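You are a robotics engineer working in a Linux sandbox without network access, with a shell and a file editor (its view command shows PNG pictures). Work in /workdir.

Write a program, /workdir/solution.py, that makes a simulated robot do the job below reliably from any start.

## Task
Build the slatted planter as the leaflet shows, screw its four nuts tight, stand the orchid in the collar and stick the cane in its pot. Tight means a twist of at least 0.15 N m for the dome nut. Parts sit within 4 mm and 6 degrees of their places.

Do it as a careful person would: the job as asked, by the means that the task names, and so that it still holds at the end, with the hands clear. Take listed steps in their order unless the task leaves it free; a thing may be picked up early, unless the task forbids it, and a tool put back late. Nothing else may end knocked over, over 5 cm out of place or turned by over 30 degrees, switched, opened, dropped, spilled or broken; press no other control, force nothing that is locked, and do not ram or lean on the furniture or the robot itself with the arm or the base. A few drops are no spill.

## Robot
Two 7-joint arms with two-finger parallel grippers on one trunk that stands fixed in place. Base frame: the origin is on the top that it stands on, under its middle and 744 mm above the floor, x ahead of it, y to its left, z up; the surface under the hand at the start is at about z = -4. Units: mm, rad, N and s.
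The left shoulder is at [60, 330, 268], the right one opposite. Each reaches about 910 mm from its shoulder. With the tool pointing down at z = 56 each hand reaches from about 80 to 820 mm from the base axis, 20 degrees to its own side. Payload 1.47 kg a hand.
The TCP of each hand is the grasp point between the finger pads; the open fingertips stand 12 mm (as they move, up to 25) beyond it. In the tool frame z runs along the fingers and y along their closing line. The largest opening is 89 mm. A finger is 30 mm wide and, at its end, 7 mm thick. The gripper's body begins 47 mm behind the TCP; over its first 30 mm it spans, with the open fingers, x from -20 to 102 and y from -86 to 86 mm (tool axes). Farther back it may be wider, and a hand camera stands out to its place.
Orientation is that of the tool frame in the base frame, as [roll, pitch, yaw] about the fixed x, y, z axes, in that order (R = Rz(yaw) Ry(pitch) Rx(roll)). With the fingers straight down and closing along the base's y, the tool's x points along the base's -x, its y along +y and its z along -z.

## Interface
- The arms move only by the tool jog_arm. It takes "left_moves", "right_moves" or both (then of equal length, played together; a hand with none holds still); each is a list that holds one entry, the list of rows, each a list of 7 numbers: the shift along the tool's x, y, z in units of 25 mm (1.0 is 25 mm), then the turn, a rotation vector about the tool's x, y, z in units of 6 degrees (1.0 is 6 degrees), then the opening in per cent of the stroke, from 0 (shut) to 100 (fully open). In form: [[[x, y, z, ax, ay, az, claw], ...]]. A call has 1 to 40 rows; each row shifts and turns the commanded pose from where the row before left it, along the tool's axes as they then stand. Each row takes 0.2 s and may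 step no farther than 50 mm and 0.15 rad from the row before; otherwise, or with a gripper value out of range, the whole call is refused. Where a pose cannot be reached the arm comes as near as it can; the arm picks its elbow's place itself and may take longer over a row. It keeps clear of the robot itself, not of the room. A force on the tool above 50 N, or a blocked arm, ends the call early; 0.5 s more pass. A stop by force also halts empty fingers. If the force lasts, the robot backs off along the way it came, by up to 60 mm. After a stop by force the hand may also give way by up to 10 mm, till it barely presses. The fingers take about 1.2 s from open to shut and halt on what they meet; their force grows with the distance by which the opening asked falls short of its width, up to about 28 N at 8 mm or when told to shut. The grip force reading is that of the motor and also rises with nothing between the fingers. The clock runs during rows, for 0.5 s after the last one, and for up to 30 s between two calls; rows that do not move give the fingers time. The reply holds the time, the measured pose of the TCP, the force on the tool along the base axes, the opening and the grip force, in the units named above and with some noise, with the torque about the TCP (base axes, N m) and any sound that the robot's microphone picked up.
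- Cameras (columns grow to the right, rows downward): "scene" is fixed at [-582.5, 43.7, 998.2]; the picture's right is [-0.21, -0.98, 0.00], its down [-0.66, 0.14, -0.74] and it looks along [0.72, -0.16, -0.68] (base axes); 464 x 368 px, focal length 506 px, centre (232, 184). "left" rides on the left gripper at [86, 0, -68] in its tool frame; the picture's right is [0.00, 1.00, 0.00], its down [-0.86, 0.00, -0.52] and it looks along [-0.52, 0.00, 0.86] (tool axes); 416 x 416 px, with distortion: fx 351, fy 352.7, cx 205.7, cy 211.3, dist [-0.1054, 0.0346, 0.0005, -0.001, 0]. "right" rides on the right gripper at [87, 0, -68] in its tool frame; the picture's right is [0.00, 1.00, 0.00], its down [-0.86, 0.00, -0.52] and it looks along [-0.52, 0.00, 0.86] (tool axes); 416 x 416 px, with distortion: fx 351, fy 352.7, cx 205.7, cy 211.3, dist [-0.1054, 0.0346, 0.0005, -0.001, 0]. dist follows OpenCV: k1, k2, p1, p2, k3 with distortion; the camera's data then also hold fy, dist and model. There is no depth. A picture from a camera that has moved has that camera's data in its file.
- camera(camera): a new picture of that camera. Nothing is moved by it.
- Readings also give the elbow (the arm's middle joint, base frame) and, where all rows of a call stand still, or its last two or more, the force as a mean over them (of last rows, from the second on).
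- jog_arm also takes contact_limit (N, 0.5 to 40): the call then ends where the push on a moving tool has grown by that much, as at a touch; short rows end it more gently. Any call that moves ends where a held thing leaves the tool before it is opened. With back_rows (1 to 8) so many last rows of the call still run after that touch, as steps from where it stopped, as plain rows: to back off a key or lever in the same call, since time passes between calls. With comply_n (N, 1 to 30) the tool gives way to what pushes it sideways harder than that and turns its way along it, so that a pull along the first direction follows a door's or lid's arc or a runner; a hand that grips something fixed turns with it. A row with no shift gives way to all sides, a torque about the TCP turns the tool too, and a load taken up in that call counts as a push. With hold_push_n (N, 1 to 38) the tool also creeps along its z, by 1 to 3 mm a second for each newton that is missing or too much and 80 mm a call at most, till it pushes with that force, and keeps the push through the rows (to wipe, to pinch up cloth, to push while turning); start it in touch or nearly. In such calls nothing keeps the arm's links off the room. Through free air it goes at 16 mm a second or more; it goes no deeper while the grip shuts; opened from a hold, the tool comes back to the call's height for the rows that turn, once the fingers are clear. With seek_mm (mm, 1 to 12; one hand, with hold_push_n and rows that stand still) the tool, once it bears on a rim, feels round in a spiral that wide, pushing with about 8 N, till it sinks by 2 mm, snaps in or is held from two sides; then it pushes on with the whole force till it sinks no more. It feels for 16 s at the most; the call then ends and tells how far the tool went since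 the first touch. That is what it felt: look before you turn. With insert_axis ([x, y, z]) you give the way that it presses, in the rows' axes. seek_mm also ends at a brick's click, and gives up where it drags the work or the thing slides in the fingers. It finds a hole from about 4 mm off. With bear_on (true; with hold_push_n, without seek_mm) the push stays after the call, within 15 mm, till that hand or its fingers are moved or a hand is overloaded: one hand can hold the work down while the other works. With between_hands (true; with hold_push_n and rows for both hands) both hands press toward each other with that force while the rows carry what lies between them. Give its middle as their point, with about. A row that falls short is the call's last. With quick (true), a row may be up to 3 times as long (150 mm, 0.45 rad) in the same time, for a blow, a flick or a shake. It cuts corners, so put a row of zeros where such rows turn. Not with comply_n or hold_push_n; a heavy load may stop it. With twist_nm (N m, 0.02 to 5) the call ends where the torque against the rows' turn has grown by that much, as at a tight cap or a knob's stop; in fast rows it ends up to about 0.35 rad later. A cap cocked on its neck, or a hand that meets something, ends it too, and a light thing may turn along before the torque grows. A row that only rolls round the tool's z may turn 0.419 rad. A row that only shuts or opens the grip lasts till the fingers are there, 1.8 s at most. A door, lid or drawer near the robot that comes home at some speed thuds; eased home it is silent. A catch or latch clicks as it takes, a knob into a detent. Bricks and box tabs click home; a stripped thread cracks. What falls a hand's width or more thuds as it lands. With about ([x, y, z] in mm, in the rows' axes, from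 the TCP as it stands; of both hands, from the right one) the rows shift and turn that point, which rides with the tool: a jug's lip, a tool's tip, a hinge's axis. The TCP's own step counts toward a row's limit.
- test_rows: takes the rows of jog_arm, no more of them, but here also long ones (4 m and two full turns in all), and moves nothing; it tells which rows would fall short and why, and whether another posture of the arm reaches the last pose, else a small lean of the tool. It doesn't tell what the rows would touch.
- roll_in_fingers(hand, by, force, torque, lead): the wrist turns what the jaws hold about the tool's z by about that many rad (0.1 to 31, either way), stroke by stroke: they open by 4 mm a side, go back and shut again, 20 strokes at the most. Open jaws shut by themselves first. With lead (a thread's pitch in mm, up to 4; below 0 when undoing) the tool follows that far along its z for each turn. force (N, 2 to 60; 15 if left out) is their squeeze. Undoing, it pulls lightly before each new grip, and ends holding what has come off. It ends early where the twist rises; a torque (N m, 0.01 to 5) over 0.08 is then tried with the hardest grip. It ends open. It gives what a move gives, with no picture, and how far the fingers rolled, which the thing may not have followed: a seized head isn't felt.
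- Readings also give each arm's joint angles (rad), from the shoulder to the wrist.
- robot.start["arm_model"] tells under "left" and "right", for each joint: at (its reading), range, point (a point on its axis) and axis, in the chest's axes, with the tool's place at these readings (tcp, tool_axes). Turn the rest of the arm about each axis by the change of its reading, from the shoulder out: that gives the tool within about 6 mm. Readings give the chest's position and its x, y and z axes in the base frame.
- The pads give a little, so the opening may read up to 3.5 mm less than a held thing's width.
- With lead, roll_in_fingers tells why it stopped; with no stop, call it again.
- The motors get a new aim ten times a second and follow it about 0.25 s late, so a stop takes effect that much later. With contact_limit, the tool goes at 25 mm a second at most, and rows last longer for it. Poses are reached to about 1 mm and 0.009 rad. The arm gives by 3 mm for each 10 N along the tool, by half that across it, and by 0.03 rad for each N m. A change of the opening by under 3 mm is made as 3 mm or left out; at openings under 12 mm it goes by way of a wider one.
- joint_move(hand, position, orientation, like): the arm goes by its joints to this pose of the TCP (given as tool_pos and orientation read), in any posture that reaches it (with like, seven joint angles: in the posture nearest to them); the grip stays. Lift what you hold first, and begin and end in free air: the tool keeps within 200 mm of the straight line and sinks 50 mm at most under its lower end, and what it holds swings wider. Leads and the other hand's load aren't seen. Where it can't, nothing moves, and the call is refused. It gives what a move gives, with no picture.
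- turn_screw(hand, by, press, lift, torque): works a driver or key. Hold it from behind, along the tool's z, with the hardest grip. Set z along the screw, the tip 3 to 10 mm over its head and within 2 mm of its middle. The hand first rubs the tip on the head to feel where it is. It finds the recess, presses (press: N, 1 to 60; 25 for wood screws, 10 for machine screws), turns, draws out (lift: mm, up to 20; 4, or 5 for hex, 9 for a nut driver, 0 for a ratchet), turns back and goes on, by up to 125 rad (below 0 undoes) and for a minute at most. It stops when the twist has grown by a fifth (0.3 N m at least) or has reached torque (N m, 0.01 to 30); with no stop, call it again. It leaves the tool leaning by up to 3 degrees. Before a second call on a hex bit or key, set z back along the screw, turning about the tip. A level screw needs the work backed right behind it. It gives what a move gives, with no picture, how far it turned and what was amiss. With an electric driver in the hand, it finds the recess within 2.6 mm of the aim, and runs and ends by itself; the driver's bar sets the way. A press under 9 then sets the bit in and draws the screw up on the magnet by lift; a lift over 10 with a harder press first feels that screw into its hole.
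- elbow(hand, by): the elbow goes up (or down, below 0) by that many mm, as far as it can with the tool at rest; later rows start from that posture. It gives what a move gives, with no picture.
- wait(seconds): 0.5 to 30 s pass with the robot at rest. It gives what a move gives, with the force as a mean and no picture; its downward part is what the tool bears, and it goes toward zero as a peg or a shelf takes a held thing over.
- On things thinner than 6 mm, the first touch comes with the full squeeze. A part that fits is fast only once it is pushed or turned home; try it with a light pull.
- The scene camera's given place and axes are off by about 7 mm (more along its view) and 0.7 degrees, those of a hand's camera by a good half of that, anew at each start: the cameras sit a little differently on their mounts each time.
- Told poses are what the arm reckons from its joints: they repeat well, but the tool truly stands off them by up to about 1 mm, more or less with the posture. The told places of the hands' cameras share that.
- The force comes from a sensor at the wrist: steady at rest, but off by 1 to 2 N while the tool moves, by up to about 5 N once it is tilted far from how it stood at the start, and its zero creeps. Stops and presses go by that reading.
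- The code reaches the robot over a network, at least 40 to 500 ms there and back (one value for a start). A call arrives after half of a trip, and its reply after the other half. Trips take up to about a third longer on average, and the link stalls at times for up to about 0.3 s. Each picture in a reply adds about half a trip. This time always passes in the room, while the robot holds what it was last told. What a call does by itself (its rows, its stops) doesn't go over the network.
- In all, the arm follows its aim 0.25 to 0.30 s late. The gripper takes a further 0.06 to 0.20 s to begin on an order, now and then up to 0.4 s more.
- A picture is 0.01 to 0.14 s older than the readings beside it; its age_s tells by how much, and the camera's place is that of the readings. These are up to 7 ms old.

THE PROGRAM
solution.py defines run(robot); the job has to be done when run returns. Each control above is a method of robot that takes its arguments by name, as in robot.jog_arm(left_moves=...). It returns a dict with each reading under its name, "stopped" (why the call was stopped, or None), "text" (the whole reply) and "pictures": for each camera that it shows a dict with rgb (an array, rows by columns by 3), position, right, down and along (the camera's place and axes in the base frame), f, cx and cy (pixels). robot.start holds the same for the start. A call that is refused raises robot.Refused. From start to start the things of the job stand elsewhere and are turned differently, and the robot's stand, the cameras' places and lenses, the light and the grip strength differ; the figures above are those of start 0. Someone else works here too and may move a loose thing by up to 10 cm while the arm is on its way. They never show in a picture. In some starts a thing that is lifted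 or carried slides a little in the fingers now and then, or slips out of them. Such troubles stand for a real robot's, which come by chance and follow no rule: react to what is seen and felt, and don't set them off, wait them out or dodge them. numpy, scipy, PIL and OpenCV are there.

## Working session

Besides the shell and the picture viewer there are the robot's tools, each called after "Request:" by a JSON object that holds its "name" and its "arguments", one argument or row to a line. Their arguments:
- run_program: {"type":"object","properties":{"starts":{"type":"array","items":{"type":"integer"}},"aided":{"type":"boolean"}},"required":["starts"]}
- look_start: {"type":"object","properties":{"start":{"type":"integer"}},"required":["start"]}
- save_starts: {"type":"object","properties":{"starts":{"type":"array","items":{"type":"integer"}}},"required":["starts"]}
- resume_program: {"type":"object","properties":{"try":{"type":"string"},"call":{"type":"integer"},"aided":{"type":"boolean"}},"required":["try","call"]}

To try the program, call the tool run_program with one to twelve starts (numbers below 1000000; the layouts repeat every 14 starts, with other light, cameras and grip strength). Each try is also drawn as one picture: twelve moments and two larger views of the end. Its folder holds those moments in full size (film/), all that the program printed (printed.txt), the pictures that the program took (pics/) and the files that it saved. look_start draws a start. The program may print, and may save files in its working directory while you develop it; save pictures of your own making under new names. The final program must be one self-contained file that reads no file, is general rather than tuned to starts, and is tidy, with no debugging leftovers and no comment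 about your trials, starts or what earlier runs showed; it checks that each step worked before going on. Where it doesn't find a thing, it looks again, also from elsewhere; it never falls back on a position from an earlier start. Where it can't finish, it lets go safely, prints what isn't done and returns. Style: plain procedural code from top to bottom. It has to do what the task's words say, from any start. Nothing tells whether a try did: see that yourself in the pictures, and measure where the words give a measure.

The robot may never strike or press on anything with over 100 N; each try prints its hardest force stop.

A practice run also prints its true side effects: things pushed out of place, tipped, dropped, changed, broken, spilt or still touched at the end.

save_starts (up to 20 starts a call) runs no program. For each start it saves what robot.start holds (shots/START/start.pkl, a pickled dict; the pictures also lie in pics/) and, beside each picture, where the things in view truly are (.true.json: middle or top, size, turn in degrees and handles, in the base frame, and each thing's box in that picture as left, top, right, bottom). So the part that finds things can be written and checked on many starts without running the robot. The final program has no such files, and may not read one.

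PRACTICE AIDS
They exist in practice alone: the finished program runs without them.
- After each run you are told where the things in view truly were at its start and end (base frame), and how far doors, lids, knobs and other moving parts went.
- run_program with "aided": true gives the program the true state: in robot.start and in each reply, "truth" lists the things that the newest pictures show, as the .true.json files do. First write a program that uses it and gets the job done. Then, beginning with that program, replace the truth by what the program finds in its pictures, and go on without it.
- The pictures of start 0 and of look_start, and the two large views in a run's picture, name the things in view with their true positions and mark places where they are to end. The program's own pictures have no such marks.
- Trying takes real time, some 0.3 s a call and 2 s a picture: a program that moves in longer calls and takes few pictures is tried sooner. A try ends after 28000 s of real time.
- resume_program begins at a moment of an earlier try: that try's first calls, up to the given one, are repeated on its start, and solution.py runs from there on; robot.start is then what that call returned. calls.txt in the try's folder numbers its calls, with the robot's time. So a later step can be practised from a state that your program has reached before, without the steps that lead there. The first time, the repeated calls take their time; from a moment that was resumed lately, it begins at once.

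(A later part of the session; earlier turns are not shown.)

View /workdir/dev/v.png

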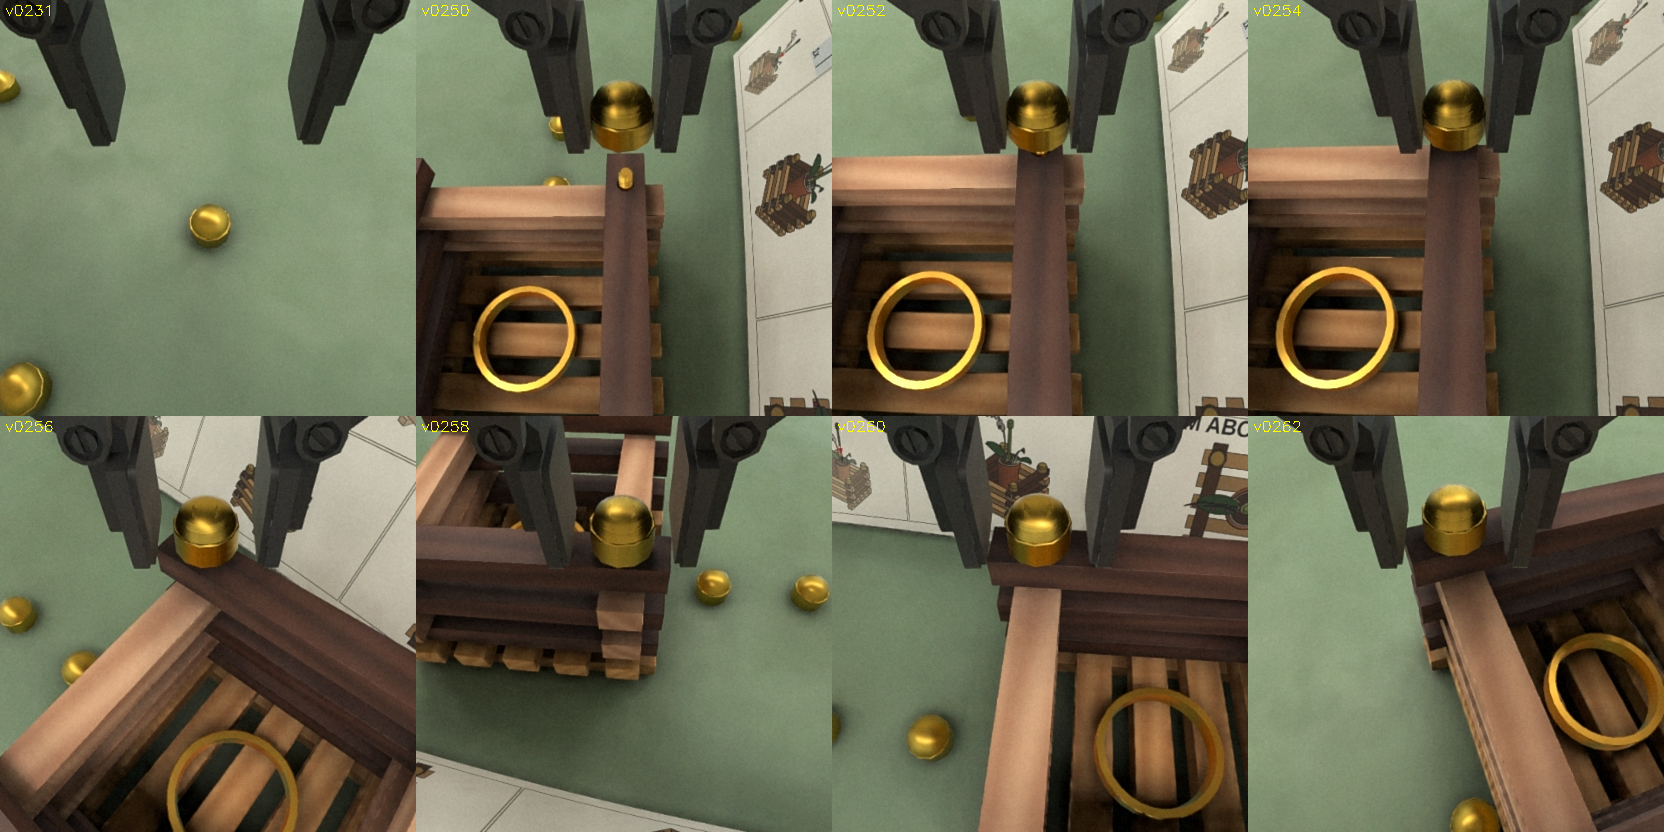

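```bash
cd /workdir && wc -l src/*.py dev/*.py && cat src/p1*.py src/p2*.py
```

```text
   274 src/p1_geometry.py
   183 src/p2_seeing.py
   129 src/p3_fitting.py
   175 src/p4_moving.py
   178 src/p5_survey.py
   174 src/p6_handling.py
    79 src/p7_job.py
    35 dev/base.py
    11 dev/build.py
    14 dev/cam.py
    60 dev/debug.py
    24 dev/e1.py
    45 dev/e2.py
    48 dev/e3.py
    18 dev/e4.py
    37 dev/e4r.py
    21 dev/e5.py
   132 dev/fit0.py
    54 dev/kin.py
    56 dev/lib.py
    12 dev/mosaic.py
    16 dev/show.py
    22 dev/t1.py
    23 dev/t10.py
    32 dev/t11.py
     8 dev/t12.py
    34 dev/t2.py
    23 dev/t3.py
    21 dev/t4.py
    27 dev/t5.py
     4 dev/t6.py
    24 dev/t7.py
    15 dev/t8.py
    15 dev/t9.py
    15 dev/x1.py
    12 dev/x2.py
  2050 total
"""Builds the slatted planter, screws its nuts tight and puts in the orchid and its cane.

Lengths are in mm. A pose is a 4 x 4 matrix, in the base frame unless its name says otherwise.
A thing is a dict with a kind and a pose, whose origin is the middle of the thing's underside.
"""
from itertools import product
from types import SimpleNamespace

import cv2
import numpy as np
from numpy.linalg import inv, norm
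from scipy.spatial.transform import Rotation

HANDS = ("left", "right")
OTHER = {"left": "right", "right": "left"}
X, Y, Z = 0, 1, 2


# ---------------------------------------------------------------- poses

def wrap(angle):
    return (angle + np.pi) % (2 * np.pi) - np.pi


def ramp(value, low, high):
    return np.clip((value - low) / (high - low), 0, 1)


def turn(axis, angle):
    """Rotation matrices about a coordinate axis, for one angle or for an array of them."""
    angle = np.asarray(angle, float)
    i, j = (axis + 1) % 3, (axis + 2) % 3
    matrix = np.zeros(angle.shape + (3, 3))
    matrix[..., axis, axis] = 1
    matrix[..., i, i] = matrix[..., j, j] = np.cos(angle)
    matrix[..., j, i] = np.sin(angle)
    matrix[..., i, j] = -np.sin(angle)
    return matrix


def make_pose(position, rotation):
    pose = np.eye(4)
    pose[:3, :3] = rotation
    pose[:3, 3] = position
    return pose


def shift(x=0.0, y=0.0, z=0.0):
    return make_pose((x, y, z), np.eye(3))


def spin(axis, degrees):
    return make_pose((0, 0, 0), turn(axis, np.radians(degrees)))


def step_pose(step):
    """The pose for six numbers: a shift and a rotation vector."""
    return make_pose(step[:3], Rotation.from_rotvec(step[3:]).as_matrix())


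def step_between(start, end):
    """The shift and the rotation vector that lead from one pose to another, in the first one's axes."""
    relative = inv(start) @ end
    return np.r_[relative[:3, 3], Rotation.from_matrix(relative[:3, :3]).as_rotvec()]


def apply(pose, points):
    return np.asarray(points) @ pose[:3, :3].T + pose[:3, 3]


def heading(vector):
    return np.degrees(np.arctan2(vector[Y], vector[X]))


def tilt(pose):
    return np.degrees(np.arccos(np.clip(pose[Z, Z], -1, 1)))


def apart(first, second):
    """The level distance between two poses."""
    return norm(first[:2, 3] - second[:2, 3])


DOWN = spin(Y, 180)  # the fingers point down and the camera looks toward +x


# ---------------------------------------------------------------- the things

SLAT_HEIGHT = 14
DECK_TOP = 26
ROD_OFFSET = 56
ROD_TIP = 104.5
STACK_TOP = 96
COLLAR_TOP = 36
SOIL_TOP = 96
RODS = [(x, y) for x in (-ROD_OFFSET, ROD_OFFSET) for y in (-ROD_OFFSET, ROD_OFFSET)]


def block(x, y, bottom, top, half_x, half_y, corner=0):
    """A solid: middle, half sizes and the radius of its upright corners."""
    return x, y, (bottom + top) / 2, half_x, half_y, (top - bottom) / 2, corner


def post(x, y, bottom, top, radius):
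    return block(x, y, bottom, top, radius, radius, radius)


def shoot(*knots):
    """Solids along a leaf or a stem in the plant's plane; a knot is x, z and half the width."""
    points = np.vstack([np.linspace(a, b, int(norm(np.subtract(a, b)) / 5) + 1) for a, b in zip(knots, knots[1:])])
    return [block(x, 0, z - 2.5, z + 2.5, 2.5, half) for x, z, half in points]


FLOWERS = [(-25, 173), (-45, 193), (-72, 188)]
SOLIDS = {kind: np.array(solids, float) for kind, solids in {
    "slat": [block(0, 0, 0, SLAT_HEIGHT, 74, 9)],
    "nut": [post(0, 0, 0, 10, 11.2), post(0, 0, 10, 14, 9.3), post(0, 0, 14, 17, 5.5)],
    "frame": [block(x, 0, 0, 13, 8.8, 73.8) for x in (-ROD_OFFSET, ROD_OFFSET)]
    + [block(0, y, 13, DECK_TOP, 73.8, 8.8) for y in range(-56, 57, 28)]
    + [post(x, y, DECK_TOP, ROD_TIP, 2.7) for x, y in RODS] + [post(0, 0, DECK_TOP, COLLAR_TOP, 27.2)],
    "orchid": [post(0, 0, 0, 40, 22), post(0, 0, 40, 82, 23.6), post(0, 0, 82, 98, 27.5)]
    + [block(x, 0, z - 13, z + 13, 13, 6) for x, z in FLOWERS]
    + shoot((-12, 98, 2), (-13, 130, 2), (-18, 160, 2))
    + shoot((-12, 98, 4), (-30, 106, 11), (-45, 112, 11), (-58, 113, 8), (-66, 110, 3))
    + shoot((13, 100, 4), (28, 110, 10), (42, 117, 11), (55, 119, 8), (62, 116, 3))
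    + shoot((12, 100, 3), (19, 120, 7), (27, 135, 8), (36, 141, 6), (42, 136, 3)),
    "holder": [block(0, 0, 0, 3, 30, 30), block(0, 0, 3, 34, 22, 22)],
    "cane": [post(0, 0, 0, 116, 3.1), post(0, 0, 116, 130, 6.8)],
    "leaflet": [block(95 + 0.25 * z, 0, z, z + 15, 97 - 0.25 * z, 210) for z in range(0, 270, 15)],
    "wall": [block(500, 0, -1000, 2000, 500, 3000)],
    "table": [block(0, 0, -1000, 0, 3000, 3000)],
    "trunk": [post(0, 0, 0, 100, 55), block(0, 0, 100, 140, 75, 35), post(0, 0, 140, 1200, 45)]
    + [block(60, y, -10, 3, 80, 65) for y in (-330, 330)],
}.items()}


def distance_to(solids, points):
    """The distance of points from the nearest of some solids; it is below zero inside."""
    beyond = abs(points[..., None, :] - solids[:, :3]) - solids[:, 3:6]
    x, y, z = beyond[..., X] + solids[:, 6], beyond[..., Y] + solids[:, 6], beyond[..., Z]
    level = np.hypot(np.maximum(x, 0), np.maximum(y, 0)) + np.minimum(np.maximum(x, y), 0) - solids[:, 6]
    return (np.hypot(np.maximum(level, 0), np.maximum(z, 0)) + np.minimum(np.maximum(level, z), 0)).min(-1)


def corners(solids):
    """The eight corners of each solid."""
    return solids[:, None, :3] + solids[:, None, 3:6] * list(product((-1, 1), repeat=3))


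def gap(balls, things, enough=60.0):
    """The least room between things and a set of balls (x, y, z, radius), or each of many such sets."""
    room = np.full(balls.shape[:-1], enough)
    for thing in things:
        solids = SOLIDS[thing["kind"]]
        local = apply(inv(thing["pose"]), balls[..., :3])
        reach = balls[..., 3:] + enough
        ends = corners(solids)
        near = np.all((local > ends.min((0, 1)) - reach) & (local < ends.max((0, 1)) + reach), -1)
        room[near] = np.minimum(room[near], distance_to(solids, local[near]) - balls[near][:, 3])
    return room.min(-1)


def moved(pose, balls):
    return np.concatenate([apply(pose, balls[..., :3]), balls[..., 3:]], -1)


def chain(start, end, count):
    return list(np.linspace(start, end, count))


LOAD_BALLS = {kind: np.array(balls) for kind, balls in {
    "slat": chain((-67, 0, 7, 9), (67, 0, 7, 9), 13),
    "nut": [(0, 0, 8, 12)],
    "orchid": chain((0, 0, 18, 26), (0, 0, 85, 29), 4) + chain((-58, 0, 112, 12), (55, 0, 118, 12), 6)
    + [(33, 0, 136, 12)] + [(x, 0, z, 14) for x, z in FLOWERS],
    "cane": chain((0, 0, 4, 4), (0, 0, 123, 8), 16),
}.items()}


# ---------------------------------------------------------------- the arms

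SHOULDER = {"left": np.array([60.0, 330.0, 268.0]), "right": np.array([60.0, -330.0, 268.0])}
MIRROR = {"left": -1, "right": 1}
JOINT_LOW = np.array([-3.054, -2.024, -3.054, -0.052, -3.054, -1.658, -3.054])
JOINT_HIGH = np.array([3.054, 2.059, 3.054, 3.159, 3.054, 3.106, 3.054])
UPPER_ARM = np.array([52.5, 0.0, 293.0])
FOREARM = np.array([-77.5, 0.0, 342.5])
WRIST = np.array([-76.0, 0.0, 246.8])
STROKE = 88.8
LINK_BALLS = [np.array(balls, float) for balls in (
    chain((0, 0, -240, 62), (0, 0, -60, 50), 4),
    [(0, 0, 0, 50), (0, 65, 0, 48), (0, 65, 60, 48), (0, 45, 110, 48), (0, 0, 130, 48), (0, 0, 190, 45)],
    [(0, 0, 240, 45), (25, 0, 285, 48), (52, -65, 293, 45)],
    [(-30, -65, 50, 45), (-70, -55, 110, 45)] + chain((-77, -5, 130, 45), (-77, 0, 240, 42), 3),
    [(0, -40, -60, 42), (0, -50, 0, 45), (0, 0, 0, 45)],
    [(-76, 0, 10, 52), (-38, 10, 15, 50), (-76, 0, 55, 42)],
)]


def fingertip(width):
    """How far the fingertips stand beyond the TCP at an opening."""
    return np.sqrt(55**2 - (width / 2 - 8.9) ** 2) - 30


def hand_balls(width):
    """Balls that fill the gripper and its camera, in the tool frame."""
    tip, pad = fingertip(width), width / 2
    swing = np.arcsin((pad - 8.9) / 55) + 0.45
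    knuckle = (0, 35 + 51 * np.sin(swing), 51 * np.cos(swing) - 91, 8)
    side = [(x, pad + 3.5, tip - z, 3.7) for x in np.linspace(-12.5, 12.5, 5) for z in range(3, 42, 6)]
    side += chain((-4, pad + 8, tip - 17, 7), (-8, pad + 11, tip - 46, 8), 4)
    side += chain((4, pad + 8, tip - 17, 7), (8, pad + 11, tip - 46, 8), 4)
    side += chain((0, pad + 18, tip - 52, 12), knuckle, 4) + chain(knuckle, (0, 45, -85, 8), 3)
    side += chain((0, pad + 8, tip - 56, 14), (0, 20, -70, 14), 3)
    side += [(x, y, -55, 8) for x in (-12, 0, 12) for y in range(6, 45, 12)]
    side += [(0, 10, -72, 23), (0, 31, -72, 23), (0, 25, -100, 29), (0, 14, -135, 36)]
    middle = [(0, 0, -175, 46), (92, 0, -84, 20), (-45, 0, -92, 17), (-45, 0, -110, 17)]
    middle += chain((36, 0, -122, 8), (75, 0, -98, 8), 4)
    return np.vstack([side, np.multiply(side, (1, -1, 1, 1)), middle])


def link_frames(hand, joints):
    """Origin and axes of each link from the foot to the tool, for one posture or for many."""
    q = np.asarray(joints) * np.resize((MIRROR[hand], 1), 7)
    shoulder = turn(Z, q[..., 0]) @ turn(Y, q[..., 1])
    upper = shoulder @ turn(Z, q[..., 2])
    fore = upper @ turn(Y, q[..., 3])
    cuff = fore @ turn(Z, q[..., 4])
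    flange = cuff @ turn(Y, q[..., 5])
    root = np.broadcast_to(SHOULDER[hand], q.shape[:-1] + (3,))
    elbow = root + upper @ UPPER_ARM
    wrist = elbow + fore @ FOREARM
    return [(root, turn(Z, 0 * q[..., 0])), (root, shoulder), (root, upper), (elbow, fore), (wrist, cuff),
            (wrist, flange), (wrist + flange @ WRIST, flange @ turn(Z, q[..., 6] + np.pi))]


def arm_balls(hand, joints, tool_balls):
    """Balls that fill an arm, followed by those that ride on its tool, for one posture or for many."""
    links = [balls * (1, MIRROR[hand], 1, 1) for balls in LINK_BALLS] + [tool_balls]
    centres = np.concatenate([origin[..., None, :] + balls[:, :3] @ np.swapaxes(axes, -1, -2)
                              for (origin, axes), balls in zip(link_frames(hand, joints), links)], -2)
    return np.concatenate([centres, np.broadcast_to(np.vstack(links)[:, 3:], centres.shape[:-1] + (1,))], -1)


def postures(hand, tool):
    """The postures that put the tool at a pose, in fine steps of the last joint."""
    reach = -apply(inv(tool), SHOULDER[hand])
    q7 = wrap(np.pi - np.arctan2(reach[Y], reach[X]) + np.radians(np.arange(-180, 180, 1.5)))
    flange = tool[:3, :3] @ turn(Z, -q7 - np.pi)
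    span = tool[:3, 3] - flange @ WRIST - SHOULDER[hand]
    length = norm(span, axis=1)
    span /= length[:, None]
    a, b = norm(UPPER_ARM), norm(FOREARM)
    found = []
    with np.errstate(invalid="ignore", divide="ignore"):
        q4 = np.arccos(UPPER_ARM @ FOREARM / a / b) + np.arccos((length**2 - a * a - b * b) / (2 * a * b))
        wrist = UPPER_ARM + turn(Y, q4) @ FOREARM
        bend = q4 - np.arctan2(wrist[:, X], wrist[:, Z])
        x, _, z = np.einsum("nji,nj->in", flange, span)
        for side in (1, -1):
            q6 = np.arctan2(-x, z) + side * np.arccos(np.cos(bend) / np.hypot(x, z))
            cuff = flange @ turn(Y, -q6)
            seen = np.einsum("nji,nj->in", cuff, span)
            q5 = np.arctan2(seen[Y], -seen[X])
            upper = cuff @ turn(Z, -q5) @ turn(Y, -q4)
            for lean in (1, -1):
                q1 = np.arctan2(lean * upper[:, Y, Z], lean * upper[:, X, Z])
                q2 = lean * np.arccos(upper[:, Z, Z])
                q3 = np.arctan2(lean * upper[:, Z, Y], -lean * upper[:, Z, X])
                found.append(np.column_stack([q1, q2, q3, q4, q5, wrap(q6), q7]))
        q = np.vstack(found) * np.resize((MIRROR[hand], 1), 7)
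        return q[np.all((q > JOINT_LOW + 0.03) & (q < JOINT_HIGH - 0.03), axis=1)]


# ---------------------------------------------------------------- pictures

def make_view(picture, hand, mount, robot_balls):
    """A picture prepared for measuring. The mount corrects the told place of the camera."""
    smooth = cv2.GaussianBlur(picture["rgb"].astype(np.float32), (0, 0), 0.7) + 4
    red, green, blue = np.moveaxis(np.log(smooth), -1, 0)
    r, g, b = np.moveaxis(smooth, -1, 0) / np.sqrt(4 * cv2.GaussianBlur(smooth.mean(2), (0, 0), 12))
    axes = Rotation.from_matrix(np.column_stack([picture["right"], picture["down"], picture["along"]]))
    view = SimpleNamespace(hand=hand, lens=picture, mount=mount, told=make_pose(picture["position"], axes.as_matrix()),
                           colour=np.dstack([green, red - green, green - blue]),
                           contrast=np.dstack([(r + g + b) / 3, 2 * (r - g), g - b]),
                           free=np.ones(green.shape, np.uint8))
    balls = moved(inv(camera_pose(view)), robot_balls)
    balls = balls[(balls[:, Z] > balls[:, 3] + 5) & (norm(balls[:, :2], axis=1) < balls[:, Z] + balls[:, 3])]
    angles = np.arange(0, 2 * np.pi, 0.5)
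    circle = np.column_stack([np.cos(angles), np.sin(angles), 0 * angles])
    for ball in balls:
        blank(view.free, to_pixels(view, ball[:3] + circle * (1.15 * ball[3] + 1.5)))
    return view


def camera_pose(view):
    return view.told @ step_pose(view.mount)


def to_pixels(view, points):
    """Where points, given in the camera's frame, show in the picture."""
    lens = view.lens
    k1, k2, p1, p2, _ = lens["dist"]
    depth = np.maximum(points[..., Z], 1)
    x, y = points[..., X] / depth, points[..., Y] / depth
    r2 = np.minimum(x * x + y * y, 2)
    gain = 1 + k1 * r2 + k2 * r2 * r2
    u = x * gain + 2 * p1 * x * y * (r2 < 2) + p2 * (r2 + 2 * x * x) * (r2 < 2)
    v = y * gain + 2 * p2 * x * y * (r2 < 2) + p1 * (r2 + 2 * y * y) * (r2 < 2)
    return np.stack([u * lens["f"] + lens["cx"], v * lens["fy"] + lens["cy"]], -1)


def project(view, points):
    return to_pixels(view, apply(inv(camera_pose(view)), points))


def sample(image, pixels, how=cv2.INTER_LINEAR):
    """The image's values at a two-dimensional array of pixels; zero outside the image."""
    return cv2.remap(image, np.clip(pixels, -9, 9999).astype(np.float32), None, how)


def blank(mask, pixels):
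    cv2.fillConvexPoly(mask, cv2.convexHull(np.round(np.clip(pixels, -1e4, 1e4)).astype(np.int32)), 0)


def unhidden(view, things):
    """The mask of the pixels that show neither the robot nor one of these things."""
    mask = view.free.copy()
    for thing in things:
        for points in apply(inv(camera_pose(view)) @ thing["pose"], corners(SOLIDS[thing["kind"]])):
            if points[:, Z].min() > 10:
                blank(mask, to_pixels(view, points))
    return mask


# ---------------------------------------------------------------- finding things by colour and shape

def likeness(stuff, colour):
    """How much an image looks like a stuff, from 0 to 1. Its colours are differences from the table's."""
    light, red, yellow = np.moveaxis(colour, -1, 0)
    table = ramp(abs(red), 0.1, 0.05) * ramp(abs(yellow), 0.18, 0.11) * ramp(light, -1.1, -0.8)
    wood = ramp(red + 0.4 * yellow, 0.12, 0.24)
    pale = wood * ramp(light - red, -0.85, -0.55)
    if stuff == "print":
        return ramp(cv2.blur(abs(light - cv2.blur(light, (7, 7))), (21, 21)), 0.012, 0.035) * (1 - table)
    if stuff == "edge":
        blurred = cv2.GaussianBlur(colour * np.float32((0.5, 1, 1)), (0, 0), 1.5)
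        return ramp(norm(cv2.morphologyEx(blurred, cv2.MORPH_GRADIENT, np.ones((5, 5))), axis=2), 0.03, 0.15)
    return {"table": table, "wood": wood, "pale": pale, "dark": wood - pale,
            "paper": (1 - table) * (1 - wood) * ramp(light, -0.9, -0.4),
            "brass": ramp(yellow + 0.3 * red, 0.12, 0.26) * ramp(yellow - 0.6 * red, -0.05, 0.05) * ramp(red, 0, 0.08),
            "leaf": ramp(red + 0.2 * light, -0.04, -0.16)}[stuff]


def tint(job, view):
    """A view's colours as differences from the table's, whatever the exposure."""
    colour = view.colour - job.table_colour[view.hand]
    table = (likeness("table", colour) > 0.5) & (view.free > 0)
    return colour - np.float32((np.median(colour[table, 0]) if table.mean() > 0.05 else 0, 0, 0))


def level_map(job, views, masks, stuff, grid, height):
    """How well a stuff at this height over a grid of table points would agree with the views."""
    points = np.dstack([grid, np.broadcast_to(job.table + height, grid.shape[:2])])
    total, weights = np.full(grid.shape[:2], 0.003), np.full(grid.shape[:2], 0.01)
    for view, mask in zip(views, masks):
        local = apply(inv(camera_pose(view)), points).astype(np.float32)
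        layers = np.dstack([likeness(stuff, tint(job, view)) * mask, mask])
        seen = sample(layers.astype(np.float32), to_pixels(view, local))
        weight = 500**2 / (local**2).sum(-1)
        total += weight * seen[..., 0]
        weights += weight * seen[..., 1]
    return (total / weights).astype(np.float32)


def make_grid(centre, reach, cell):
    steps = np.arange(-int(reach / cell), int(reach / cell) + 1) * cell
    return np.dstack(np.meshgrid(centre[X] + steps, centre[Y] + steps, indexing="ij"))


def cue(stuff, weight, height, half_x, half_y, corner=0, middles=((0, 0),), border=None):
    """A stuff that should show in level patches of a thing, or in a border at some distance around them."""
    patch = np.array([block(*middle, -999, 999, half_x, half_y, corner) for middle in middles], float)
    return SimpleNamespace(stuff=stuff, weight=weight, height=height, patch=patch, border=border or (-999, 0))


# For each kind: the headings to try, in degrees, and the cues.
LOOKS = {
    "leaflet": (range(0, 360, 3), [
        cue("table", 0.6, 0, 10, 210, middles=[(-14, 0)]), cue("paper", 0.6, 8, 8, 210, middles=[(10, 0)]),
        cue("table", 0.4, 0, 20, 10, middles=[(10, -224), (10, 224)]),
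        *(cue("print", 0.25, z, 6, 190, middles=[(z / 2, 0)]) for z in (45, 115, 185))]),
    "frame": (range(0, 180, 3), [
        cue("wood", 0.3, 7, 9, 74, middles=[(-56, 0), (56, 0)]), cue("table", 0.6, 15, 74, 70, border=(9, 20)),
        cue("pale", 0.9, DECK_TOP, 74, 9, middles=[(0, y) for y in range(-56, 57, 28)])]),
    "holder": (range(0, 90, 6), [
        cue("wood", 0.5, 2, 30, 30), cue("pale", 0.5, 33, 22, 22), cue("table", 0.7, 0, 30, 30, border=(5, 13))]),
    "orchid": ([0], [
        cue("dark", 0.3, 5, 22, 22, 22), cue("dark", 0.3, 50, 24, 24, 24), cue("dark", 0.3, 92, 27, 27, 27),
        cue("table", 0.4, 0, 27, 27, 27, border=(20, 60))]),
    "slat": (range(0, 180, 3), [
        cue("wood", 0.5, 2, 74, 9), cue("wood", 0.5, 13, 74, 9), cue("table", 0.8, 0, 74, 9, border=(6, 13))]),
    "nut": ([0], [
        cue("brass", 0.5, 3, 11, 11, 11), cue("brass", 0.5, 10, 11, 11, 11),
        cue("table", 0.8, 0, 11, 11, 11, border=(6, 13))]),
}


def sightings(job, views, kind, centre, reach, cell, known):
    """Places around a centre where the views show an upright thing of a kind, the likeliest first."""
    headings, cues = LOOKS[kind]
    extent = max(norm(corners(c.patch)[..., :2], axis=-1).max() + c.border[1] for c in cues) + cell
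    grid, kernel = make_grid(centre, reach + extent, cell), make_grid((0, 0), extent, cell)
    masks = [unhidden(view, known) for view in views]
    maps = [level_map(job, views, masks, c.stuff, grid, c.height) for c in cues]
    best, turned = np.zeros((2,) + grid.shape[:2])
    for degrees in headings:
        score = 1.0
        for c, agreement in zip(cues, maps):
            distance = distance_to(c.patch, kernel @ spin(Z, degrees)[:2, :3])
            share = ramp(np.minimum(distance - c.border[0], c.border[1] - distance), -cell / 2, cell / 2)
            score -= c.weight * (1 - cv2.filter2D(agreement, -1, share / share.sum()))
        turned[score > best] = degrees
        best = np.maximum(best, score)
    peaks = (best > 0.35) & (best >= cv2.dilate(best, np.ones((5, 5)))) & (norm(grid - centre[:2], axis=2) < reach)
    found = []
    for i, j in sorted(np.argwhere(peaks), key=lambda peak: -best[tuple(peak)]):
        pose = shift(*grid[i, j], job.table) @ spin(Z, turned[i, j])
        if gap(moved(pose, np.array([[0, 0, 12, 6.0]])), found + known) > 0:
            found.append({"kind": kind, "pose": pose, "score": best[i, j]})
    return found


def find_wall(job, views, leaflet):
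    """The wall rises from the strongest straight edge behind the leaflet."""
    grid = make_grid((0, 0), 900, 4)
    places = apply(leaflet["pose"], np.dstack([grid, 0 * grid[..., 0]]))[..., :2]
    edges = level_map(job, views, [unhidden(view, [leaflet]) for view in views], "edge", places, 0)
    line = np.linspace((0, -750, 0), (0, 750, 0), 300)[None]
    lines = [spin(Z, degrees) @ shift(depth) for degrees in np.arange(-25, 25.1, 0.5) for depth in range(170, 420, 4)]
    foot = max(lines, key=lambda pose: sample(edges, (apply(pose, line)[..., 1::-1] + 900) / 4).mean())
    return {"kind": "wall", "pose": leaflet["pose"] @ foot}


def turn_orchid(job, views, orchid, known):
    """Sets the orchid's heading to the one at which its flowers and leaves agree best with the views."""
    masks = [unhidden(view, known) for view in views]
    poses = [orchid["pose"] @ spin(Z, degrees) for degrees in range(0, 360, 2)]
    flowers = [(x + dx, 0, z + dz) for x, z in FLOWERS for dx in (-7, 0, 7) for dz in (-7, 0, 7)]
    leaves = [(x, y * half, z) for x, _, z, _, half, _, _ in SOLIDS["orchid"][6:] if half > 5 for y in (-0.8, 0, 0.8)]
    score = 0
    for stuff, points in (("paper", flowers), ("leaf", leaves)):
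        points = np.array([apply(pose, points) for pose in poses])
        score += level_map(job, views, masks, stuff, points[..., :2], points[..., Z] - job.table).mean(1)
    orchid["pose"] = poses[np.argmax(sum(np.roll(score, step) for step in (-1, 0, 1)))]
```

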